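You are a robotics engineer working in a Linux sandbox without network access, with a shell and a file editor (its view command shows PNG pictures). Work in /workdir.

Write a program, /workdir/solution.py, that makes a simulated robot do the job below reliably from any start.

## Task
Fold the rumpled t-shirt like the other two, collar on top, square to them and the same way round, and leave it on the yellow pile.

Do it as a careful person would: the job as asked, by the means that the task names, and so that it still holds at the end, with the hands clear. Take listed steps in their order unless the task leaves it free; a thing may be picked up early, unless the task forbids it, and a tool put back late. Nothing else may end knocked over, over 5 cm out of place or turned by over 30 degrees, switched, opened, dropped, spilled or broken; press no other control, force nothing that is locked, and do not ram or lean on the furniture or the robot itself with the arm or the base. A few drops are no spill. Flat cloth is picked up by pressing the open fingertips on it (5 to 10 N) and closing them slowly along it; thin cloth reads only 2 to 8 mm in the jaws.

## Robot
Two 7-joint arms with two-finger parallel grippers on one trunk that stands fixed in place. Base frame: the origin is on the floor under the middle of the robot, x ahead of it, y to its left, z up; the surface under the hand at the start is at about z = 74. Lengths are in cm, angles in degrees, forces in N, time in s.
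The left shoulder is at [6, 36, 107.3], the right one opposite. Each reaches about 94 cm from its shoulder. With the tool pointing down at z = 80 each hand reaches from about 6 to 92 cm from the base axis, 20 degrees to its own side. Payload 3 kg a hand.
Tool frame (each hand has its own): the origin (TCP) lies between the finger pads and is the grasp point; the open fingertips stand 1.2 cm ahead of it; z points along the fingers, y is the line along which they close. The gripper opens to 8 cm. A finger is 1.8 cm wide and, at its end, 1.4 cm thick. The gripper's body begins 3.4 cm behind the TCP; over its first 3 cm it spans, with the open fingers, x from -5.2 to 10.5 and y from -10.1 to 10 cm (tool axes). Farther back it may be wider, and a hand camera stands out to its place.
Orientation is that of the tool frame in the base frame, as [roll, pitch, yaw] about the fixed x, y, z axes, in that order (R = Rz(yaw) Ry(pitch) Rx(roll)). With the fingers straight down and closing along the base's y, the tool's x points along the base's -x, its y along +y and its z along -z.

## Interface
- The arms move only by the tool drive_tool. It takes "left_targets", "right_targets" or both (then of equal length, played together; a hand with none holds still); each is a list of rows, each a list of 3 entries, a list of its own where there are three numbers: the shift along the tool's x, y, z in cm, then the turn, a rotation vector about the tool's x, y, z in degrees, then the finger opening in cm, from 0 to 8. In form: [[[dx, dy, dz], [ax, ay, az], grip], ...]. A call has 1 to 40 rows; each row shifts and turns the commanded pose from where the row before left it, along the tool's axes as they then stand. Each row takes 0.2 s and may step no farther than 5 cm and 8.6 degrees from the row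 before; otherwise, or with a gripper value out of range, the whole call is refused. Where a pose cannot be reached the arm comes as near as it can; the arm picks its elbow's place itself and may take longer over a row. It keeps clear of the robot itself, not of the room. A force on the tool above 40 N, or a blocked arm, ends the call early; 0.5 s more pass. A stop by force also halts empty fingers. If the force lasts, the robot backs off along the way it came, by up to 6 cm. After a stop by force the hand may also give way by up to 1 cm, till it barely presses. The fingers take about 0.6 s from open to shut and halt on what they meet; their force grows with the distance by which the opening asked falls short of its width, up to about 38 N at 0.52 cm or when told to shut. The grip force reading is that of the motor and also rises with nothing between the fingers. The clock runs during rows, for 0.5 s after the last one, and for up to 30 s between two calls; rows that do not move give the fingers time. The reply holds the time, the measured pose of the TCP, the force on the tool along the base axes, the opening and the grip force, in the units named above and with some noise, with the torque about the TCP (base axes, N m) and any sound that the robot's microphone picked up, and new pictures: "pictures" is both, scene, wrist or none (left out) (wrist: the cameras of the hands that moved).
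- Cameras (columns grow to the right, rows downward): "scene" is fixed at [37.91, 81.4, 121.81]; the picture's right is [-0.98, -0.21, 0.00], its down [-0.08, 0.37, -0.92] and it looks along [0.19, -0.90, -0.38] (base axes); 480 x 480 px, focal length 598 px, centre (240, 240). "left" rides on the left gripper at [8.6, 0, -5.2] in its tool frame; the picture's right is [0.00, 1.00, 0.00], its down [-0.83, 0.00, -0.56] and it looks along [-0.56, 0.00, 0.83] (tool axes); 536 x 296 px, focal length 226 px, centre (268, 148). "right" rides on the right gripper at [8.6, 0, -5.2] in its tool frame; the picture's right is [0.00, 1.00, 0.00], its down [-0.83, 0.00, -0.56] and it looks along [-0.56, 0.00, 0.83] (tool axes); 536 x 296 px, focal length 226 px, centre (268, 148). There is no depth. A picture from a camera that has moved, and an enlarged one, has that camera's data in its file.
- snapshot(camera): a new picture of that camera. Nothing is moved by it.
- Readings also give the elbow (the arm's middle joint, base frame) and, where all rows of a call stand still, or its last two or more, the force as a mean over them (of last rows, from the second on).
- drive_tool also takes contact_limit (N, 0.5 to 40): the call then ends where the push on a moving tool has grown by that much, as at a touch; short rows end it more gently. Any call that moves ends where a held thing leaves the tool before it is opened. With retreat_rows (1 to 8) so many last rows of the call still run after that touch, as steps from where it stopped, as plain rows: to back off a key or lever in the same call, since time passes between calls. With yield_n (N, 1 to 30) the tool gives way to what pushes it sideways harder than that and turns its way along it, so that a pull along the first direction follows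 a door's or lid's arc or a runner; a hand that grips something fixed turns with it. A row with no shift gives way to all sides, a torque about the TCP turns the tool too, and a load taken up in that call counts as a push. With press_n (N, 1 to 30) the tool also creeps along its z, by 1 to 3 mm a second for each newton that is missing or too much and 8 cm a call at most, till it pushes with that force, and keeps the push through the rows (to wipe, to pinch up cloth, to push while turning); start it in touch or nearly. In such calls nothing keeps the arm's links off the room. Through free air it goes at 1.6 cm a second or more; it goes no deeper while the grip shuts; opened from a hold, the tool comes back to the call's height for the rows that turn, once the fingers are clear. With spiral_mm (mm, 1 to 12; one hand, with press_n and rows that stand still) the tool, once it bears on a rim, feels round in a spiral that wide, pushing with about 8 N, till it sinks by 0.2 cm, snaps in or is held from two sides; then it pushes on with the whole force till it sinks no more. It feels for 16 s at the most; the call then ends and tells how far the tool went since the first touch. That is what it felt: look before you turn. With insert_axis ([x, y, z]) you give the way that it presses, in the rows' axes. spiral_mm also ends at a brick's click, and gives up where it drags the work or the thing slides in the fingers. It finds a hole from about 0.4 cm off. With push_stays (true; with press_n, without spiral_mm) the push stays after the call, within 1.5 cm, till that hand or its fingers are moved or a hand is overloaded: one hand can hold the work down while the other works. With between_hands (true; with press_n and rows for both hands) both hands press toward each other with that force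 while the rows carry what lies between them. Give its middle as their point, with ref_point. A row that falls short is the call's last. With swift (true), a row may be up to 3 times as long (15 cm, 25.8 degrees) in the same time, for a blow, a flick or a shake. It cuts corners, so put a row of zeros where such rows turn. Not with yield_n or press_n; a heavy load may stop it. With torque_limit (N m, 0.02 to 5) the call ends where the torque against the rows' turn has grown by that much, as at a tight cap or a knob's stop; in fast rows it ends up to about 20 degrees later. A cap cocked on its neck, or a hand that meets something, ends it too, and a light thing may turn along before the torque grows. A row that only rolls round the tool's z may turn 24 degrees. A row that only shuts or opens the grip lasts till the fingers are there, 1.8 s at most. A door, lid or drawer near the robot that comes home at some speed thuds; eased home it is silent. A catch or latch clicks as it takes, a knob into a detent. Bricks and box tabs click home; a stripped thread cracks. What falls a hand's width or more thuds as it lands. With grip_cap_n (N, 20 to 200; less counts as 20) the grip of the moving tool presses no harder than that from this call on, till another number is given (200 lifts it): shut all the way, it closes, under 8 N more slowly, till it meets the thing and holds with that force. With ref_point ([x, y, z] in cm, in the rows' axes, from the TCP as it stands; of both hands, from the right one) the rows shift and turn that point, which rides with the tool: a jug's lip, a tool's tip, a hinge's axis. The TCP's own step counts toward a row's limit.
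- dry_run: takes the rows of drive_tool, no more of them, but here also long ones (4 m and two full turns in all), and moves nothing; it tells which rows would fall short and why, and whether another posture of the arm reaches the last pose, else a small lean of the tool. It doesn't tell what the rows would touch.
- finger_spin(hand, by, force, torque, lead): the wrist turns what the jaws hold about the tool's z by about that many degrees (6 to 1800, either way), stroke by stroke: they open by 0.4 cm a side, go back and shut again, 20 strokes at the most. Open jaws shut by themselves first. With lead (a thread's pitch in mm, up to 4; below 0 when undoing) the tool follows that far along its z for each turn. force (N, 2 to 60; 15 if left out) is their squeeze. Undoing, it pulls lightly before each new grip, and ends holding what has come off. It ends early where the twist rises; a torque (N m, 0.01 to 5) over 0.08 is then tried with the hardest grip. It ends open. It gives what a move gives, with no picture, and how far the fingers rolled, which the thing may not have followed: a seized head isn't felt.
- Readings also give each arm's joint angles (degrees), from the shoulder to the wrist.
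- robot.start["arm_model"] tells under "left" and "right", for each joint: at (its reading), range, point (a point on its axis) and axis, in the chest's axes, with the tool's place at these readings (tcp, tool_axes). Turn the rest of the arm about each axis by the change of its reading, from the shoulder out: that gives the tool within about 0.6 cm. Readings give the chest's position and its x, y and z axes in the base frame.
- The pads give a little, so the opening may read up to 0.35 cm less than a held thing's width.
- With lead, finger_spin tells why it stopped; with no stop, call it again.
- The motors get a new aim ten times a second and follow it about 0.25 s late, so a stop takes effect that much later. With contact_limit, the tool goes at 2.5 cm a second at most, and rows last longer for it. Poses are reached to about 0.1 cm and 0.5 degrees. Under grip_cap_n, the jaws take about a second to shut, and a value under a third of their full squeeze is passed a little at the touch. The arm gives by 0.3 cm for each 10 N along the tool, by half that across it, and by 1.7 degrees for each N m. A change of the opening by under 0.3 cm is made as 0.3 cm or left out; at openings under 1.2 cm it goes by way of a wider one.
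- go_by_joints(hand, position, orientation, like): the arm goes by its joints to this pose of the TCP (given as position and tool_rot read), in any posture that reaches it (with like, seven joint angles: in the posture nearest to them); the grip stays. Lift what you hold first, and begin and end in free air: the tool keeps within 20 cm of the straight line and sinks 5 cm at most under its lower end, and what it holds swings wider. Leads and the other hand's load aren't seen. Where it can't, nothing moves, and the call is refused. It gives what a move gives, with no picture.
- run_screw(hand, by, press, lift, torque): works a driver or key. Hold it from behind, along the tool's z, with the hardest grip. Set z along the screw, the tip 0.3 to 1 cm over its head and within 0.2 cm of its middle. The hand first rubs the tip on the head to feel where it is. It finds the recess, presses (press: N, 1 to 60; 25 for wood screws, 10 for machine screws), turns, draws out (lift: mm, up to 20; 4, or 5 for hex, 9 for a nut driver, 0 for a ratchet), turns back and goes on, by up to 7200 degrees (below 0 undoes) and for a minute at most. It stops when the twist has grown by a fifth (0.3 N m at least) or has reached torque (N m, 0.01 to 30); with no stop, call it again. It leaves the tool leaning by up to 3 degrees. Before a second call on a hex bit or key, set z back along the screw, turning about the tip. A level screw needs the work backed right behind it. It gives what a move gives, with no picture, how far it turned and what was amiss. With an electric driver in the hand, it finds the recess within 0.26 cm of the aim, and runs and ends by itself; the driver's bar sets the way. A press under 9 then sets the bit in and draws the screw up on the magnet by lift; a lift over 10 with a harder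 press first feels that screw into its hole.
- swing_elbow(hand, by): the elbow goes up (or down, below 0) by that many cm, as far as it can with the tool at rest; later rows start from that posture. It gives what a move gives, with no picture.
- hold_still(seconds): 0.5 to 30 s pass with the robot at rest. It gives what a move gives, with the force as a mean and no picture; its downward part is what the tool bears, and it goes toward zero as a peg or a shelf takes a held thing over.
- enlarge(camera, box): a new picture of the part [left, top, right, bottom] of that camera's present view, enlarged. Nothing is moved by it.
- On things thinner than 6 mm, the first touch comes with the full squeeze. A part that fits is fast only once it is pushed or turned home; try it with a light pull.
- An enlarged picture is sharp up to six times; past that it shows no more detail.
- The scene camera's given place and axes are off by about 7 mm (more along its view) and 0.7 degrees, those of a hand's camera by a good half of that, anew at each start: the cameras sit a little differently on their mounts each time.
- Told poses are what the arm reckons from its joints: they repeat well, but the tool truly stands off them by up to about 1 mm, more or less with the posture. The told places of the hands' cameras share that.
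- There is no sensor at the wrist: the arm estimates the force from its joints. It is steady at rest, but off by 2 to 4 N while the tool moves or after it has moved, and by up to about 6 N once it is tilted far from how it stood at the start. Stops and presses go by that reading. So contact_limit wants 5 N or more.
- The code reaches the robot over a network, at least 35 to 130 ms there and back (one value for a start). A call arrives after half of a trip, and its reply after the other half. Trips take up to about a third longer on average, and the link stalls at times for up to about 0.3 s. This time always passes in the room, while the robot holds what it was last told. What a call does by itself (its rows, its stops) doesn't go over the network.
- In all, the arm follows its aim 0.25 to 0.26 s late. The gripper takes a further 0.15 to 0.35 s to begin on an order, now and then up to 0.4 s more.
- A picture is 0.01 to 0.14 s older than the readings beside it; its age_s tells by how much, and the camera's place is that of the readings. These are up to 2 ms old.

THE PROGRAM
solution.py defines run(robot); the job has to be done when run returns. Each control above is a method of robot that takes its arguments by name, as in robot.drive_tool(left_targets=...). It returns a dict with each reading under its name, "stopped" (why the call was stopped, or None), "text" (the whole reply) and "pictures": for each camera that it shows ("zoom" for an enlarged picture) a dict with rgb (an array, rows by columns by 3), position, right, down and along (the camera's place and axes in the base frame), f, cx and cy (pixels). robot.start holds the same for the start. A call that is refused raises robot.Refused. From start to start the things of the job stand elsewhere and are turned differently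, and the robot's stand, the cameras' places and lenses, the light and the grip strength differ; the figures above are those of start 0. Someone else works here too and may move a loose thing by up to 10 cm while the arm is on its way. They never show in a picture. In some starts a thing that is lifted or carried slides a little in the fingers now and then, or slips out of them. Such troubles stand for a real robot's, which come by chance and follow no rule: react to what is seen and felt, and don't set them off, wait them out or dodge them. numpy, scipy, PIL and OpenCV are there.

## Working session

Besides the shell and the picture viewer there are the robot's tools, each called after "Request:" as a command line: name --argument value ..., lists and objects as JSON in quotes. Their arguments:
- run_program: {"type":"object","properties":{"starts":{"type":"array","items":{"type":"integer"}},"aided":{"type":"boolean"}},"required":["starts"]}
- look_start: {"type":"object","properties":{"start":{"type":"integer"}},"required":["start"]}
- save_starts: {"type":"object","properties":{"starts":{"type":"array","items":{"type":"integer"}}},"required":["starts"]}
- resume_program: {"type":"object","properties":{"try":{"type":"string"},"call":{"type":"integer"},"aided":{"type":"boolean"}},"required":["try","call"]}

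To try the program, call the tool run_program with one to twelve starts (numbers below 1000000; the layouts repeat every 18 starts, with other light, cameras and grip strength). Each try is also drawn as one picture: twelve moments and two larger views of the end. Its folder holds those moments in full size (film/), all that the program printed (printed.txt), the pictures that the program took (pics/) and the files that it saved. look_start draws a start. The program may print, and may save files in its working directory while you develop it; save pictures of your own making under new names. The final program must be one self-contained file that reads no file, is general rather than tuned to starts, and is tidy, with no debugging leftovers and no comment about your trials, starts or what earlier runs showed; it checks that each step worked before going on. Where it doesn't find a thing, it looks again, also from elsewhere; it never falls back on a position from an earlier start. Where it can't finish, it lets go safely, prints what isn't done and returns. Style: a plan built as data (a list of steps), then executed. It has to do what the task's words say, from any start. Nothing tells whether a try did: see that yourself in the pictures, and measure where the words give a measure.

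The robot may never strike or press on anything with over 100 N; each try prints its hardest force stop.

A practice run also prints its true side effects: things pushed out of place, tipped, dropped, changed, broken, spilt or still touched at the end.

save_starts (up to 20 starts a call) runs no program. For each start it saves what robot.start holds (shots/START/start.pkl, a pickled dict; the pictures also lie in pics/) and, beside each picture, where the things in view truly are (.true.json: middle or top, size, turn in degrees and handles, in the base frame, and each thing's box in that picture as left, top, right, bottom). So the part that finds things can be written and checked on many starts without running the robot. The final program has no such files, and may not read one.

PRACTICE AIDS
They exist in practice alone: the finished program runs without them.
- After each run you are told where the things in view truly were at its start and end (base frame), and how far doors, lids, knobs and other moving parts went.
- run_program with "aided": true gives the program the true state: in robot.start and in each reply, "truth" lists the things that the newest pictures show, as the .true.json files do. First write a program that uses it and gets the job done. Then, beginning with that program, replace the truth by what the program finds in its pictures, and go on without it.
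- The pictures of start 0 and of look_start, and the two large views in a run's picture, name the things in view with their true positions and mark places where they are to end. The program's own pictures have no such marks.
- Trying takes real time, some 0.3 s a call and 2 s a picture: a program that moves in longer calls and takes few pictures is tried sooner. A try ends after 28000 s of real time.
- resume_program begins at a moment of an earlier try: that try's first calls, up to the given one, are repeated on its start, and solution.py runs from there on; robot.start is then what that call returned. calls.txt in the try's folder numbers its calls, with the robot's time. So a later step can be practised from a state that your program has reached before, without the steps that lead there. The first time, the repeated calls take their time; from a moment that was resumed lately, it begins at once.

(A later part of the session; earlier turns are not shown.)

```bash
cd /workdir && cat src/c_job.py
```

```text
# ---------------------------------------------------------------- the job

FOLD = 9.3        # from the shirt's middle line to a side fold
PILE_TOP = 4.2    # height of the pile
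SPLAY = 9         # hands that work close together lean apart by this angle
DIAGONAL = 48.0   # a shirt that hangs longer than this is held by a hem corner or a cuff
STRAIN = 2.5      # by how much the cloth stretches till the arms feel it pull
CORNER = 2.0      # the folded shirt is held this far from its sides


class Job:
    def __init__(self, robot):
        self.arms = Arms(robot)
        self.sight = None

    # ---- looking

    def table_view(self, view, height, cell=0.2, around=None, radius=16):
        """A picture as a map of the table: grid, colours, cloth, and the cells of the table top that are in view."""
        low, high = vec(self.near - 3, self.right + 1), vec(self.near + 68, self.left + 3)
        if around is not None:
            low, high = np.maximum(low, around - radius), np.minimum(high, around + radius)
        grid = Grid(low, high, cell)
        rgb, seen = view.rectify(grid, TABLE + height)
        seen &= (grid.xy[..., 0] > self.near + 0.5) & (grid.xy[..., 1] < self.left - 0.5)
        return grid, rgb, cloth_mask(rgb, seen), seen

    def shirt_in(self, view, height=0.5, **where):
        """The cloth in a picture that is not the pile."""
        grid, rgb, cloth, seen = self.table_view(view, height, **where)
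        pile = self.pile.world(corners(self.pile_size + 2.5))
        shade = [view.origin[:2] + (pile - view.origin[:2]) * (view.origin[2] - TABLE - height) / (view.origin[2] - TABLE - z)
                 for z in (0, PILE_TOP)]
        seen &= ~grid.fill(cv2.convexHull(np.float32(np.vstack(shade)))[:, 0])
        blobs = grid.blobs(cloth & seen)
        if not blobs:
            raise Undone("the shirt is not in view")
        return Sight(grid, rgb, blobs[0], seen)

    def survey(self):
        """Finds the edges of the table, the pile and the shirt."""
        arms = self.arms
        arms.travel(**{h: (vec(42, 25 * SIDE[h], TABLE + 50), tool(0, -18), OPEN) for h in HANDS})
        views = [arms.look(h) for h in HANDS]
        self.near, self.right, self.left = table_edges(views)
        maps = [self.table_view(view, 3.0, 0.3) for view in views]
        grid = maps[0][0]
        use_left = maps[0][3] & ((grid.xy[..., 1] > 0) | ~maps[1][3])
        blobs = grid.blobs(np.where(use_left, maps[0][2], maps[1][2]), 80)[:2]
        if len(blobs) < 2:
            raise Setback("the pile and the shirt were not both seen")
        boxes = [rectangle(grid.xy[blob]) for blob in blobs]
        fills = [blob.sum() * grid.cell ** 2 / np.prod(size) for blob, (_, size) in zip(blobs, boxes)]
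        self.pile, self.pile_size = boxes[int(np.argmax(fills))]
        self.middle = grid.xy[blobs[int(np.argmin(fills))]].mean(0)
        edge = self.pile.world(corners(self.pile_size))[:, 1]
        self.free = (edge.max(), self.left) if self.middle[1] > self.pile.origin[1] else (self.right, edge.min())
        self.bench = min((Frame((x, y), 180) for x in np.arange(self.near + 33, self.near + 48) for y in np.arange(*self.free)),
                         key=self.awkwardness)
        log("survey", self.near, self.right, self.left, self.pile.origin, self.pile.angle, self.pile_size, self.middle, self.free, "bench", self.bench.origin)  #D

    def awkwardness(self, frame):
        """How badly a place of the flat shirt suits the table, the pile and the reach of the arms."""
        rim = frame.world(densely(PATTERN, 4))
        faults = [0.6 * (self.near + 2 - rim[:, 0].min()), rim[:, 1].max() + 2 - self.left, self.right + 2 - rim[:, 1].min(),
                  4 - (np.abs(self.pile.local(rim)) - self.pile_size / 2).max(1).min()]
        faults += [norm(frame.world((u, v * SIDE[h])) - shoulder(h)[:2]) - reach for h in HANDS for u, v, reach in ((2.5, -7, 79), (31, 23, 81))]
        return np.sum(np.maximum(faults, 0) ** 2) + 0.1 * norm(frame.origin - vec(74, 0))

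    def spot(self, margin):
        """The y nearest to the robot's middle that has this much free table on both sides."""
        low, high = self.free[0] + margin, self.free[1] - margin
        return float(np.clip(0, low, high)) if low < high else (low + high) / 2

    def aside(self, hand):
        """A way point out of the other hand's way."""
        return vec(61, self.spot(20) + 40 * SIDE[hand], TABLE + 21), tool(), OPEN

    def look_down(self, hand, point, height):
        """Draws the hands apart and up, and takes a picture from over a point of the table."""
        arms = self.arms
        place = vec(min(point[0] - 8, self.near + 18, 52), point[1], TABLE + height)
        paths = {hand: [(place, reaching(hand, place, tool(0, -16)), OPEN)], OTHER[hand]: [self.aside(OTHER[hand])]}
        for h in HANDS:
            x, y, z = arms.position(h)
            clear = vec(min(x - 3, self.near + 32), y + 10 * SIDE[h], max(z, TABLE + 22))
            paths[h].insert(0, (clear, reaching(h, clear, arms.rotation(h)), OPEN))
        arms.travel(**paths)
        arms.unwind()
        return arms.look(hand)

    def overview(self, thickness=0.5, height=47):
        """Looks at the shirt with the hand on whose side it lies."""
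        sight = self.shirt_in(self.look_down("left" if self.middle[1] > -5 else "right", self.middle, height), thickness)
        self.middle = sight.points.mean(0)
        log("SHOW #%d" % _N[0], self.arms.state["clock"]); save(self, "job%03d" % _N[0])  #D
        return sight

    # ---- holding

    def hover(self, grips, opening, height):
        """Brings the open fingers down to a height over {hand: (point, yaw)}."""
        paths = {}
        close = len(grips) == 2 and norm(grips["left"][0] - grips["right"][0]) < 20
        for hand, (point, yaw) in grips.items():
            rotation, short = pinching(hand, point, yaw, SPLAY * close)
            if short > 0.8:
                raise Undone("the shirt lies out of reach")
            paths[hand] = [(*fingers_at(point, height + above, rotation), opening) for above in (13, 5, 0)]
        self.arms.travel(**paths)

    def pinch(self, grips, height=1.5):
        """Pinches the cloth at {hand: (point, yaw)}."""
        self.hover(grips, JAWS, height)
        self.close_on_cloth({h: vec(0, 0) for h in grips}, JAWS, height)
        self.tighten(*grips)

    def aim(self, hand, point, way, yaw):
        """A grip on an edge, twisted as far as the reach needs it."""
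        twist = min((0, 10, -10, 20, -20, 30, -30), key=lambda twist: max(0, pinching(hand, point + way, yaw + twist)[1]))
        return point, heading(bearing(way) + twist), yaw + twist

    def pinch_edges(self, grips, bite, opening=4.0, height=1.5, corner=False, floor=0.0, dip=False):
        """Pinches up that much cloth at {hand: (point of an edge, way into the cloth, yaw)}; returns where it is held."""
        arms = self.arms
        inset = bite - opening / 2
        self.hover({h: (point + inset * way, yaw) for h, (point, way, yaw) in grips.items()}, opening, floor + height + 1)
        edges = {}
        for hand, (point, way, yaw) in grips.items():
            view = arms.look(hand)
            log("PEEK #%d" % _N[0], hand)  #D
            if corner:
                inward = heading(yaw)
                point = edge_near(view, point + 3 * way - CORNER * inward, inward) - 3 * way + CORNER * inward
            edges[hand] = edge_near(view, point, way)
        log("edge shift", [edges[h] - grips[h][0] for h in grips])  #D
        arms.go(**{h: fingers_at(edges[h] + inset * grips[h][1], floor + height, arms.rotation(h)) for h in grips})
        self.close_on_cloth({h: grips[h][1] for h in grips}, opening, height, floor, dip)
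        return {h: edges[h] + bite * grips[h][1] for h in grips}

    def close_on_cloth(self, ways, opening, height, floor=0.0, dip=False):
        """Presses the open fingers on the cloth and shuts them slowly; the one that a hand's way points to stays put."""
        arms = self.arms
        for hand in ways:
            below = arms.position(hand) - vec(0, 0, height + 1.0)
            if not arms.move(speed=2.5, options={"contact_limit": 5}, **{hand: (below,)}):
                raise Setback("the fingers met nothing")
        note(self, "touch")  #D
        widths = np.r_[opening, np.linspace(opening, 1.2, 5)[1:], 0, 0, 0]
        paths = {}
        for hand, way in ways.items():
            position, rotation = arms.position(hand), arms.rotation(hand)
            ends = position + rotation.apply([[0.9, 0, FINGERTIP], [-0.9, 0, FINGERTIP]])
            clear = ends[:, 2].min() - TABLE - floor - 0.14
            slope = np.clip((clear - 0.25) / (opening + 1.4), 0, 0.15) * dip
            rotation = Rotation.from_rotvec(-vec(across(way), 0) * slope) * rotation
            press = position + vec(-way * slope * FINGERTIP, -min(0.2, clear) - slope * opening / 2)
            follow = press + np.outer(opening - np.r_[opening, widths[:-1]], vec(way, slope)) / 2
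            sway = rotation.apply([0.06, 0, 0])
            paths[hand] = [(follow[i] + sway * (-1) ** i, rotation, width) for i, width in enumerate(widths)]
            paths[hand].append((follow[-1] + vec(0, 0, 1.5),))
        arms.go(spin=25.0, **paths)
        self.check_hold(*ways)

    def tighten(self, *hands):
        """Shuts again the fingers that came to rest with little force."""
        loose = [h for h in hands if self.arms.state[h + "_finger_force"] < 10]
        if loose:
            self.arms.go(**{h: [(None, None, self.arms.width(h) + 0.01), (None, None, 0.0)] for h in loose})
            self.check_hold(*hands)

    def check_hold(self, *hands):
        note(self, "hold")  #D
        for hand in hands:
            if not self.arms.holds(hand):
                raise Setback(f"the {hand} hand does not hold the shirt")

    def let_go(self, *hands, opening=4.0, sweep=(0, 0)):
        """Opens the fingers, wipes the pleat that they held over to one side and lifts them."""
        arms = self.arms
        arms.go(**{h: (None, None, opening) for h in hands})
        places = {h: [arms.position(h) + vec(sweep, rise) for rise in (0, 4.5, 9)] for h in hands}
        arms.move(**{h: [(place, reaching(h, place, arms.rotation(h))) for place in places[h]] for h in hands})

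    def put_down(self):
        """Leaves whatever the hands hold on the table and lifts them off it."""
        arms = self.arms
        for hand in HANDS:
            if arms.holds(hand) and arms.position(hand)[2] > TABLE + 12:
                self.middle = vec(self.near + 24, self.spot(20))
                point = self.middle + vec(0, 10 * SIDE[hand])
                arms.move(**{hand: [(vec(point, min(arms.position(hand)[2], TABLE + 30)),), (vec(point, TABLE + 10),)]})
        for hand in HANDS:
            arms.move(**{hand: (arms.position(hand) + vec(0, 0, 0.5),)})
        arms.move(**{h: (None, None, 5.0) for h in HANDS})
        for hand in HANDS:
            if arms.position(hand)[2] < TABLE + 15:
                arms.move(**{hand: (arms.position(hand) + vec(-2, 0, 10),)})

    # ---- spreading the shirt

    def spread(self):
        """Hangs the shirt from one lowest point after another, till it has two opposite ends, and draws it on to the table."""
        holder = self.pick_up()
        for turn in range(3):
            length = self.take_lowest_point(holder)
            if turn == 2 or (turn == 1 and length > DIAGONAL):
                break
            self.arms.go(**{holder: (None, None, OPEN)})
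            self.arms.travel(**{holder: (self.arms.position(holder) + vec(0, 8 * SIDE[holder], 10),)})
            holder = OTHER[holder]
        self.lay_out(length - 3.3)

    def pick_up(self):
        """Pinches the shirt well inside its outline; returns the hand that did."""
        hand = "left" if self.middle[1] > -12 else "right"
        sight = self.shirt_in(self.look_down(hand, self.middle, 34), 2.0)
        log("SHOW #%d" % _N[0], "pick")  #D
        self.middle = sight.points.mean(0)
        inner = sight.grid.xy[sight.depths > min(3.5, sight.depths.max() - 0.3)]
        point = inner[np.argmin(np.linalg.norm(inner - shoulder(hand)[:2], axis=1))]
        self.pinch({hand: (point, bearing(point - shoulder(hand)[:2]))}, height=4.0)
        return hand

    def take_lowest_point(self, holder):
        """Hangs the shirt from one hand, lays its lowest part out and pinches the end of that; returns its length."""
        arms, picker, side = self.arms, OTHER[holder], SIDE[holder]
        spot = vec(max(self.near + 13, 46), self.spot(17))
        top = vec(max(self.near + 9, 46), spot[1] + 6 * side, TABLE + 53)
        facing = tool(-90 * side)
        watch = (vec(spot[0] - 4, spot[1] - 38 * side, TABLE + 24), tool(80 * side, 28), OPEN)
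        rise = vec(arms.position(holder)[:2] * 0.6 + top[:2] * 0.4, TABLE + 24)
        arms.go(speed=40.0, spin=90.0, **{holder: [(rise,), (top, reaching(holder, top, facing))],
                                          picker: [(watch[0], None, OPEN), watch]})
        self.middle = spot
        arms.call("hold_still", seconds=0.5)
        self.check_hold(holder)
        length = hanging_length(arms.look(picker), arms.position(holder))
        log("length", length)  #D
        touch = vec(spot, TABLE + length + 0.5)
        end = touch + vec(0, 29 * side, -min(24, length - 5))
        over = (vec(spot[0], spot[1] - 8 * side, TABLE + 20), tool(90 * side), OPEN)
        arms.go(spin=60.0, **{holder: [(touch, reaching(holder, touch, facing)), (end, facing)], picker: [(None,), over]})
        self.check_hold(holder)
        sight = self.shirt_in(arms.look(picker), around=spot + vec(0, 6 * side), radius=22)
        log("LOW #%d" % _N[0])  #D
        tip, inward = tip_of(sight.grid, sight.mask, vec(0, -side))
        self.pinch({picker: (tip + 2.7 * inward, 90 * side + np.clip(wrap(bearing(inward) - 90 * side), -35, 35))})
        return length

    def draw_taut(self, most=7.0):
        """Moves the hands apart till the cloth between them pulls; returns how much it can be widened without strain."""
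        arms = self.arms
        before = (arms.position("left") - arms.position("right")) * (1, 1, 0)
        pulled = arms.move(speed=1.8, options={"contact_limit": 5},
                           **{h: (arms.position(h) + SIDE[h] * unit(before) * most / 2,) for h in HANDS})
        gained = norm((arms.position("left") - arms.position("right"))[:2]) - norm(before)
        log("taut", norm(before), gained, pulled, arms.state["left_force"], arms.state["right_force"])  #D
        self.check_hold(*HANDS)
        return gained - STRAIN * bool(pulled)

    def lay_out(self, span, drop=30):
        """Holds the shirt taut between the hands and draws it on to the table."""
        arms = self.arms
        middle = self.spot(span / 2 + 3)
        last = min(self.near + drop + 6, 78)

        def both(*stations):
            return {h: [carrying(h, vec(x, middle + SIDE[h] * gap / 2), -90 * SIDE[h], height) for x, height, gap in stations]
< truncated lines 271-274 >
...in=60.0, **both((min(x, self.near + 22), drop - 5, span - 8), (max(last - drop - 4, 40), drop + 4, span - 2)))
        self.check_hold(*HANDS)
        span += self.draw_taut(8.0) - 2
        arms.go(**both((max(last - drop - 4, 36), drop - 3, span), (last - 6, 4, span), (last, 1.5, span)))
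        self.middle = vec(last - 14, middle)
        self.check_hold(*HANDS)
        self.let_go(*HANDS)

    # ---- laying the shirt flat

    def lay_flat(self):
        """Lays the shirt out anew from the best holds that it offers, till it lies face down with the hem ahead."""
        by_hem_in_a_row = 0
        for _ in range(7):
            sight = self.overview()
            hem = find_hem(sight)
            face_up = hem and is_face_up(sight, hem)
            log("shape hem", hem and hem.frame.origin, hem and hem.frame.angle, "up", face_up)  #D
            if face_up is False and self.lies_ready(sight, hem):
                return
            if self.arms.state["clock"] > PAR["until"]: raise Undone("time")  #D
            holds, turn = choose_holds(sight, hem if by_hem_in_a_row < 2 else None, face_up)
            by_hem_in_a_row = by_hem_in_a_row + 1 if holds.up[0] < 0 else 0
            self.lay(holds, turn)
        raise Undone("the shirt does not lie flat")

    def lies_ready(self, sight, hem):
        flat = fit_shape(sight, [vec(hem.frame.origin, hem.frame.angle)])
        self.shirt, self.sight = flat.frame, sight
        return (abs(wrap(flat.frame.angle - 180)) < 12 and norm(flat.frame.origin - self.bench.origin) < 6
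                and is_flat(sight, flat))

    def laying_frame(self, holds, turn):
        """Where to lay the shirt: origin at its trailing end, x the way it is drawn.  If it is to lie crosswise,
        one end comes in front of the robot, where either hand can take either corner."""
        x = max(self.near + 18, 48)
        if turn and sum(self.free) > 0:
            return Frame((x, max(self.free[0] + 6, -8)), 90)
        if turn:
            return Frame((x, min(self.free[1] - 6, 8)), -90)
        if holds.up[0] < 0:
            return Frame(self.bench.world((PATTERN[:, 0].max(), 0)), 0)
        if holds.up[0] > 0:
            return Frame((max(self.near + 5, 39), self.bench.origin[1]), 0)
        ends = np.sort(PATTERN[:, 0] * holds.sideways[0])[[0, -1]]
        y = np.clip(-6 * holds.sideways[0], self.free[0] + 4 - ends[0], self.free[1] - 4 - ends[1])
        return Frame((x - PATTERN[:, 1].max(), y), 0)

    def lay(self, holds, turn):
        """Hangs the shirt from two holds and draws it on to the table, ahead or, after a quarter turn, sideways."""
        arms, up, frame = self.arms, holds.up, self.laying_frame(holds, turn)
        log("lay", up, holds.points, holds.places, holds.yaws, "turn", holds.turn, "to", frame.origin, frame.angle)  #D
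        beside = {h: holds.points[h] @ holds.sideways - 0.7 * SIDE[h] for h in HANDS}
        if up[0] < 0:
            self.pinch_edges({h: (holds.places[h] - HEM_HOLD[0] * holds.ways[h], holds.ways[h], holds.yaws[h]) for h in HANDS}, 2.8, corner=True)
            self.tighten(*HANDS)
        else:
            self.pinch({h: (holds.places[h], holds.yaws[h]) for h in HANDS})
        facing = turn * np.copysign(90, holds.turn)
        mirror = np.sign(heading(facing + 90) @ frame.axes[1])
        drops = {h: (HEM_HOLD if up[0] < 0 else holds.points[h]) @ up - (PATTERN @ up).min() - 1.6 for h in HANDS}

        def place(hand, along):
            return frame.world((along, mirror * beside[hand])), facing - 90 * SIDE[hand]

        first = -5 if turn else max(-8, 26 - frame.origin[0])
        self.swing({h: (*place(h, first), drops[h] + 4) for h in HANDS})
        gained = self.draw_taut()
        beside = {h: beside[h] + SIDE[h] * gained / 2 for h in HANDS}
        arms.go(**{h: [carrying(h, *place(h, along), height)
                       for along, height in ((first + 2, drops[h] - 1), (drops[h] - 7, 5), (drops[h], 1.5))] for h in HANDS})
        self.middle = frame.world((np.ptp(PATTERN @ up) / 2, mirror * np.mean(list(beside.values()))))
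        self.check_hold(*HANDS)
        self.let_go(*HANDS, sweep=frame.axes[0] * 2.5)

    def swing(self, goals, speed=32.0, splay=0):
        """Lifts the hands to {hand: (point, yaw, height)}, turning them round each other."""
        arms = self.arms
        starts = {h: (arms.position(h)[:2], yaw_of(h, arms.position(h), arms.rotation(h)), arms.position(h)[2] - TABLE) for h in HANDS}
        ends = []
        for holds in (starts, goals):
            line = holds["left"][0] - holds["right"][0]
            ends.append(vec(holds["right"][0] + line / 2, wrap(bearing(line) - 90), norm(line)))
        paths = {h: [] for h in HANDS}
        for share, rise in ((0.08, 0.3), (0.3, 0.6), (0.55, 0.8), (0.8, 0.95), (1, 1)):
            x, y, turn, gap = ends[0] + (ends[1] - ends[0]) * share
            for h in HANDS:
                point = vec(x, y) + heading(turn + 90) * gap / 2 * SIDE[h]
                yaw = starts[h][1] + (goals[h][1] - starts[h][1]) * share
                paths[h].append(carrying(h, point, yaw, starts[h][2] + (goals[h][2] - starts[h][2]) * rise, heading(yaw) * splay))
        arms.go(speed=speed, spin=70.0, **paths)
        arms.raise_elbows()
        self.check_hold(*HANDS)

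    # ---- folding

    def fold_over(self, held, line, height, raised=None):
        """Carries what the fingers hold at {hand: point} in an arc over a line, along the x of the line's frame."""
        arms, paths = self.arms, {h: [] for h in held}
        for hand, point in held.items():
            behind, beside = line.local(point)
            yaw = yaw_of(hand, arms.position(hand), arms.rotation(hand))
            for angle in np.linspace(105 if hand == raised else 30, 180, 7):
                cos, sin = heading(angle)
                lean = line.axes[0] * (-32 - 14 * cos if hand == raised else 15 * min(0, cos))
                lean += heading(yaw) * SPLAY * (raised is None)
                paths[hand].append(carrying(hand, line.world((behind * cos - angle / 180, beside)), yaw, height - 0.85 * behind * sin, lean))
        arms.go(speed=16.0, **paths)
        self.check_hold(*held)
        self.let_go(*held, sweep=line.axes[0] * 3.0)

    def fold_side(self, sight, side, line, height):
        """Folds one side over a line.  The hand from across takes the sleeve and raises it out of the other arm's way,
        then that takes the hem corner."""
        arms = self.arms
        points = self.shirt.local(sight.points[sight.grid.sample(sight.clearance, sight.points) > 0.3]) * (1, side)
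        hem = np.percentile(points[(points[:, 1] > 10) & (points[:, 0] < 8), 0], 1) + 1.8
        sleeve = points[(points[:, 0] > 24) & (self.shirt.world(points * (1, side))[:, 0] > self.near + 2.5)]
        cuff = sleeve[np.argmax(sleeve[:, 1]), 0] - 0.3
        hem, cuff = (self.shirt.world((u, side * points[np.abs(points[:, 0] - u) < 0.3, 1].max())) for u in (hem, cuff))
        near, far = HANDS[::side]
        ahead, way = wrap(self.shirt.angle - 180), line.axes[0]
        log("fold side", side, hem, cuff)  #D
        wait = vec(57, cuff[1] + 35 * SIDE[far], TABLE + 18)
        arms.travel(**{far: (wait, tool(-100 * SIDE[far]), 4.0)})
        grip = self.aim(near, cuff, way, ahead)
        held = self.pinch_edges({near: grip}, 2.5)
        behind, beside = line.local(held[near])
        arms.go(speed=16.0, **{near: [carrying(near, line.world((behind * share, beside)), ahead, -behind * rise, -way * lean)
                                      for share, rise, lean in ((0.8, 0.35, 10), (0.05, 0.65, 32))]})
        self.pinch_edges({far: self.aim(far, hem, way, ahead - 180 * SIDE[far])}, 2.5)
        self.fold_over({**held, far: hem + 2.5 * way}, line, height, raised=near)

    def fold_first_side(self):
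        sight, self.sight = self.sight or self.overview(), None
        flat = fit_shape(sight, [vec(self.shirt.origin, self.shirt.angle)])
        if not is_flat(sight, flat):
            raise Undone("the shirt does not lie flat")
        self.shirt = flat.frame
        self.first = 1 if self.shirt.local(self.pile.origin)[1] > 0 else -1
        self.fold_side(sight, self.first, Frame(self.shirt.world((0, self.first * FOLD)), self.shirt.angle - 90 * self.first), 1.4)

    def fold_second_side(self):
        sight, side = self.overview(), -self.first
        crease = (180 * (side < 0), -FOLD)
        shape = fit_shape(sight, [vec(self.shirt.origin, self.shirt.angle, *crease)])
        points = shape.frame.local(sight.points) * (1, -side)
        edge = np.array([points[np.abs(points[:, 0] - u) < 1, 1].max(initial=0) for u in range(3, 34, 3)])
        log("first fold", shape.match, edge, shape.frame.origin - self.shirt.origin, shape.frame.angle - self.shirt.angle)  #D
        if shape.match < 0.6 or np.abs(edge - FOLD).max() > 2.2:
            raise Undone("the first side is not folded straight")
        self.shirt = shape.frame
        offset = FOLD - np.clip(np.median(edge) - FOLD - 0.3, -1, 1) / 2
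        self.fold_side(sight, side, Frame(self.shirt.world((0, side * offset)), self.shirt.angle - 90 * side), 1.7)

    def measure(self, thickness):
        """The frame of the folded shirt, with its origin in the middle of the far end, its length and its width."""
        sight = self.overview(thickness, 40)
        frame, size = rectangle(sight.points)
        if abs(frame.axes[0][0]) < 0.7:
            frame, size = Frame(frame.origin, wrap(2 * (frame.angle + 90)) / 2), size[::-1]
        points = frame.local(sight.points)
        rows = [points[np.abs(points[:, 0] - u) < 0.5, 1] for u in np.arange(size[0] / 2 - 2, 4 - size[0] / 2, -1.5)]
        sides = np.array([(row.min(), row.max()) for row in rows])
        right, left = np.median(sides, 0)
        end = np.percentile(points[np.abs(points[:, 1]) < 8, 0], 99.7)
        log("measure", frame.angle, size, "width", left - right, "sides", (sides - (right, left)).min(0), (sides - (right, left)).max(0))  #D
        if abs(left - right - self.pile_size[1]) > 3 or np.abs(sides - (right, left)).max() > 3:
            raise Undone("the sides are not folded straight")
        return Frame(frame.world((end, (left + right) / 2)), frame.angle), size[0], left - right

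    def far_corners(self, frame, width):
        return {h: self.aim(h, frame.world((0, SIDE[h] * (width / 2 - 0.3 - CORNER))), -frame.axes[0], frame.angle - 90 * SIDE[h])
                for h in HANDS}

    def fold_in_half(self):
        """Folds the hem over to the collar."""
        frame, length, width = self.measure(0.6)
        if length < min(40, frame.origin[0] - self.near - 3):
            raise Undone("the shirt does not lie straight")
        grips = self.far_corners(frame, width)
        held = self.pinch_edges(grips, PAR["bite"], PAR["bite"] + 1.4, 2.0, corner=True, dip=True)
        line = Frame(frame.world((self.pile_size[0] + 3.0 - 44.5, 0)), frame.angle + 180)
        self.fold_over(held, line, 2.8)
        self.middle = line.world((10, 0))

    def look_at_pile(self):
        """The frame and size of what lies where the pile is."""
        view = self.look_down("right", self.pile.origin, 32)
        grid, rgb, cloth, _ = self.table_view(view, PILE_TOP - 0.4, 0.15, self.pile.origin, 26)
        log("PILE #%d" % _N[0])  #D
        blobs = grid.blobs(cloth, 200)
        if not blobs:
            raise Setback("the pile is not in view")
        return grid.xy[blobs[0]]

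    def lay_on_pile(self):
        """Lifts the shirt by its fold, which turns it over, and draws it on to the pile from the collar end."""
        arms = self.arms
        self.pile, self.pile_size = rectangle(self.look_at_pile())
        pile, half = self.pile, self.pile_size[0] / 2
        log("pile", pile.origin, pile.angle, self.pile_size)  #D
        frame, length, width = self.measure(1.5)
        if length > self.pile_size[0] + 6:
            raise Undone("the shirt is not folded in half")
        held = self.pinch_edges(self.far_corners(frame, width), 3.3, 4.6, 3.0, corner=True, dip=True)
        gap = norm(held["left"] - held["right"]) + 0.5
        drop = 2 * half - 1.0

        def both(frame, *stations):
            return {h: [carrying(h, frame.world((along, SIDE[h] * gap / 2)), frame.angle - 90 * SIDE[h], height, -SIDE[h] * SPLAY * frame.axes[1])
                        for along, height in stations] for h in HANDS}

        arms.go(**both(Frame((held["left"] + held["right"]) / 2, frame.angle), (-2, 10), (-4, drop + 6)))
        hang = Frame(pile.world((half + 1.5, 0)), pile.angle)
        over = hang.world((0, gap / 2)) - shoulder("left")[:2]
        hang.origin -= unit(over) * max(0, norm(over) - 92)
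        self.swing({h: (hang.world((0, SIDE[h] * gap / 2)), pile.angle - 90 * SIDE[h], PILE_TOP + drop + 2) for h in HANDS}, 24.0, SPLAY)
        arms.call("snapshot", camera="scene"); log("PEEK #%d" % _N[0], "hang")  #D
        down, along = both(hang, (-2, PILE_TOP + drop - 2)), both(pile, (5 - half, PILE_TOP + 6), (1.0 - half, PILE_TOP + 2.3))
        arms.go(speed=15.0, **{h: down[h] + along[h] for h in HANDS})
        self.middle = pile.origin
        self.check_hold(*HANDS)
        self.let_go(*HANDS, opening=4.6, sweep=-2.5 * pile.axes[0])

    def inspect(self):
        points = self.pile.local(self.look_at_pile())
        log("SHOW #%d" % _N[0], "end", points.min(0), points.max(0), self.pile_size / 2)  #D
        self.arms.call("snapshot", camera="scene"); log("PEEK #%d" % _N[0], "end")  #D


# (what is to be done, how, the step to go back to if the shirt does not lie as this one needs it)
PLAN = [
    ("find the shirt and the pile", Job.survey, Job.survey),
    ("spread the shirt", Job.spread, Job.spread),
    ("lay it flat, face down", Job.lay_flat, Job.spread),
    ("fold one side in", Job.fold_first_side, Job.lay_flat),
    ("fold the other side in", Job.fold_second_side, Job.lay_flat),
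    ("fold it in half", Job.fold_in_half, Job.lay_flat),
    ("lay it on the pile", Job.lay_on_pile, Job.spread),
    ("check how it lies", Job.inspect, Job.spread),
]
SETBACKS = 14


def carry_out(job, index=0):
    actions = [action for _, action, _ in PLAN]
    setbacks = 0
    while index < len(PLAN):
        name, action, earlier = PLAN[index]
        log("STEP", name, "#%d" % _N[0], job.arms.state["clock"])  #D
        if job.arms.state["clock"] > PAR["until"] + 100 * (index >= 3): return print("time")  #D
        try:
            action(job)
            index += 1
        except Setback as setback:
            log("SETBACK", "#%d" % _N[0], repr(setback))  #D
            job.put_down()
            setbacks += 1
            if setbacks > SETBACKS:
                print(f"Not done: {', '.join(step[0] for step in PLAN[index:])} ({setback}).")
                return
            if isinstance(setback, Undone):
                index = actions.index(earlier)
```

```bash
cd /workdir && sed -n 262,282p src/c_job.py; cat src/b_vision.py
```

```text
    def lay_out(self, span, drop=30):
        """Holds the shirt taut between the hands and draws it on to the table."""
        arms = self.arms
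        middle = self.spot(span / 2 + 3)
        last = min(self.near + drop + 6, 78)

        def both(*stations):
            return {h: [carrying(h, vec(x, middle + SIDE[h] * gap / 2), -90 * SIDE[h], height) for x, height, gap in stations]
                    for h in HANDS}

        x = np.mean([arms.position(h)[0] for h in HANDS])
        arms.go(spin=60.0, **both((min(x, self.near + 22), drop - 5, span - 8), (max(last - drop - 4, 40), drop + 4, span - 2)))
        self.check_hold(*HANDS)
        span += self.draw_taut(8.0) - 2
        arms.go(**both((max(last - drop - 4, 36), drop - 3, span), (last - 6, 4, span), (last, 1.5, span)))
        self.middle = vec(last - 14, middle)
        self.check_hold(*HANDS)
        self.let_go(*HANDS)

    # ---- laying the shirt flat

# ---------------------------------------------------------------- pictures

class Grid:
    """A map of a horizontal rectangle; its rows run along x, its columns along y."""

    def __init__(self, low, high, cell=0.2):
        self.low, self.cell = vec(low), cell
        axes = [np.arange(a, b, cell) for a, b in zip(low, high)]
        self.xy = np.stack(np.meshgrid(*axes, indexing="ij"), -1)
        self.shape = self.xy.shape[:2]

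    def index(self, points):
        return (np.asarray(points) - self.low) / self.cell

    def fill(self, polygon):
        mask = np.zeros(self.shape, np.uint8)
        cv2.fillPoly(mask, [np.round(self.index(polygon)[:, ::-1] * 16).astype(np.int32)], 1, shift=4)
        return mask > 0

    def sample(self, image, points):
        return ndimage.map_coordinates(image, np.moveaxis(self.index(points), -1, 0), order=1, mode="nearest")

    def depth(self, mask):
        """Signed distance from the outline of a mask, positive inside."""
        inside = ndimage.distance_transform_edt(mask)
        outside = ndimage.distance_transform_edt(~mask)
        return np.where(mask, inside - 0.5, 0.5 - outside) * self.cell

    def blobs(self, mask, least=15.0):
        """Connected parts of a mask, the largest first."""
        labels, count = ndimage.label(mask)
        areas = np.bincount(labels.ravel())[1:] * self.cell ** 2
        return [labels == i + 1 for i in np.argsort(-areas) if areas[i] >= least]

    def outline(self, mask):
        contours, _ = cv2.findContours(mask.astype(np.uint8), cv2.RETR_EXTERNAL, cv2.CHAIN_APPROX_NONE)
        return max(contours, key=len)[:, 0, ::-1] * self.cell + self.low


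class View:
    """A picture of a hand's camera."""

    def __init__(self, picture):
        self.rgb = np.asarray(picture["rgb"], np.float32)
        self.origin = vec(picture["position"])
        self.axes = np.array([picture["right"], picture["down"], picture["along"]], float)
        self.focal = picture["f"]
        self.centre = vec(picture["cx"], picture["cy"]) - 0.5

    def project(self, points):
        local = (points - self.origin) @ self.axes.T
        return local[..., :2] / np.maximum(local[..., 2:], 1e-3) * self.focal + self.centre

    def rays(self, pixels):
        slopes = (pixels - self.centre) / self.focal
        return np.concatenate([slopes, np.ones_like(slopes[..., :1])], -1) @ self.axes

    def rectify(self, grid, height):
        """The picture laid on a grid at that height, and which cells the open fingers leave in view."""
        pixels = self.project(np.dstack([grid.xy, np.full(grid.shape, height)])).astype(np.float32)
        rgb = cv2.remap(self.rgb, pixels[..., 0], pixels[..., 1], cv2.INTER_LINEAR, borderMode=cv2.BORDER_REPLICATE)
        right, down = np.moveaxis((pixels - self.centre) / self.focal, -1, 0)
        seen = np.all((pixels >= 1) & (pixels <= vec(self.rgb.shape[1::-1]) - 2), -1)
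        return rgb, seen & ~((down > 0.27) & (np.abs(right) > 0.33) & (np.abs(right) < 0.1 + 1.8 * down))


class Sight:
    """The shirt on a map of the table; cells that are hidden or off the table may be cloth or not."""

    def __init__(self, grid, rgb, mask, seen):
        self.grid, self.rgb, self.mask, self.seen = grid, rgb, mask, seen
        self.points = grid.xy[mask]
        self.depths = grid.depth(mask)
        self.room = grid.depth(mask | ~seen)
        self.clearance = grid.depth(seen)
        outline = grid.outline(mask)
        self.outline = outline[self.in_view(outline)]

    def in_view(self, points):
        return self.grid.sample(self.clearance, points) > 0.7

    def depth(self, points):
        return self.grid.sample(self.depths, np.atleast_2d(points))


def yellowness(rgb):
    """How much blue is lacking; shade hardly changes it."""
    smooth = cv2.GaussianBlur(rgb, (0, 0), 0.7) + 4
    return np.log(smooth[..., 1] / smooth[..., 2])


def cloth_mask(rgb, valid):
    """Yellow cloth with the paint spots on it, told from the bare table by its colour."""
    score = yellowness(rgb)
    if valid.sum() < 100:
        return np.zeros_like(valid)
    bare = np.percentile(score[valid], 12)
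    strong = valid & (score > bare + 0.4)
    if strong.sum() < 30:
        return np.zeros_like(valid)
    plain = valid & (score < bare + 0.2)
    mask = valid & (score > np.median(score[plain]) * 0.58 + np.median(score[strong]) * 0.42)
    return ndimage.binary_opening(ndimage.binary_fill_holes(mask), iterations=1)


def table_edges(views):
    """The table's near, right and left edge, as the strongest straight steps in brightness."""
    grid = Grid((16, -125), (80, 95), 0.4)
    steps = []
    for view in views:
        rgb, seen = view.rectify(grid, TABLE)
        light = cv2.GaussianBlur(np.log(rgb.mean(2) + 8), (0, 0), 1.0)
        cloth = yellowness(rgb) > np.median(yellowness(rgb)[seen]) + 0.35
        seen = ndimage.binary_erosion(seen, iterations=4) & (grid.depth(cloth) < -3.5)
        steps.append([np.where(seen, np.clip(g, -0.03, 0.03), np.nan) for g in np.gradient(light)])

    def profile(axis, span):
        stack = np.concatenate([np.compress(span, s[axis], 1 - axis) for s in steps], 1 - axis)
        count = np.isfinite(stack).sum(1 - axis)
        return np.nansum(stack, 1 - axis) / np.maximum(count, 30), count

    xs, ys = grid.xy[:, 0, 0], grid.xy[0, :, 1]
    near = xs[np.argmax(profile(0, np.abs(ys + 15) < 60)[0] * (xs > 21))]
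    rise, count = profile(1, (xs > near + 2) & (xs < near + 26))
    inside = ys[np.argmax(ndimage.uniform_filter1d(np.nansum([s[0][np.abs(xs - near) < 0.7].sum(0) for s in steps], 0), 200))]
    edges = []
    for side in (-1, 1):
        fall = -side * rise * (side * (ys - inside) > 15)
        found = np.flatnonzero(fall > 0.016)
        if len(found):
            first = ys[found][np.argmin(np.abs(ys[found] - inside))]
            edges.append(ys[np.argmax(fall * (np.abs(ys - first) < 1.5))])
        else:
            edges.append(side * np.max(side * ys[count > 15]))
    return near, edges[0], edges[1]


def rectangle(points):
    """The least rectangle round points: a frame in its middle, with x along its length and ahead, and its size."""
    middle, (a, b), angle = cv2.minAreaRect(np.float32(points))
    return Frame(middle, wrap(2 * (angle if a > b else angle + 90)) / 2), vec(max(a, b), min(a, b))


def corners(size):
    return np.array([[1, 1], [-1, 1], [-1, -1], [1, -1]]) * size / 2


def tip_of(grid, mask, direction):
    """The outermost point of a mask in a direction, and the way from there into the cloth."""
    points = grid.xy[mask]
    reach = points @ direction
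    tip = points[np.argmax(reach)]
    tip = points[(reach > reach.max() - 0.3) & (np.linalg.norm(points - tip, axis=1) < 1.5)].mean(0)
    return tip, unit(points[np.linalg.norm(points - tip, axis=1) < 4.5].mean(0) - tip)



def edge_near(view, point, way, height=0.4):
    """Where the cloth begins on the line through a point, in a close view."""
    steps, offsets = np.meshgrid(np.arange(-3.5, 5.05, 0.1), np.arange(-0.7, 0.75, 0.1))
    places = point + steps[..., None] * way + offsets[..., None] * across(way)
    pixels = np.float32(view.project(np.dstack([places, np.full(steps.shape, TABLE + height)])))
    score = np.median(yellowness(cv2.remap(view.rgb, pixels[..., 0], pixels[..., 1], cv2.INTER_LINEAR)), 0)
    bare, cloth = np.percentile(score[:30], 15), np.percentile(score[-45:], 85)
    if cloth - bare < 0.25:
        raise Setback("the edge of the shirt is not where it was")
    inside = score > (cloth + bare) / 2
    return point + way * steps[0, np.argmin(np.cumsum(inside - 0.5))]


def hanging_length(view, grip):
    """How far the cloth hangs below a grip, seen from the side."""
    sideways = vec(across(unit(grip[:2] - view.origin[:2])), 0)
    drops, shifts = np.meshgrid(np.arange(5, grip[2] - TABLE + 3, 0.25), np.arange(-14, 14, 0.25), indexing="ij")
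    pixels = np.float32(view.project(grip + shifts[..., None] * sideways - drops[..., None] * vec(0, 0, 1)))
    rgb = cv2.remap(view.rgb, pixels[..., 0], pixels[..., 1], cv2.INTER_LINEAR)
    labels, count = ndimage.label(cloth_mask(rgb, rgb.sum(2) > 0))
    if not count:
        raise Setback("the shirt does not hang from the hand")
    return float(drops[labels == 1 + np.argmax(np.bincount(labels.ravel())[1:])].max())
```

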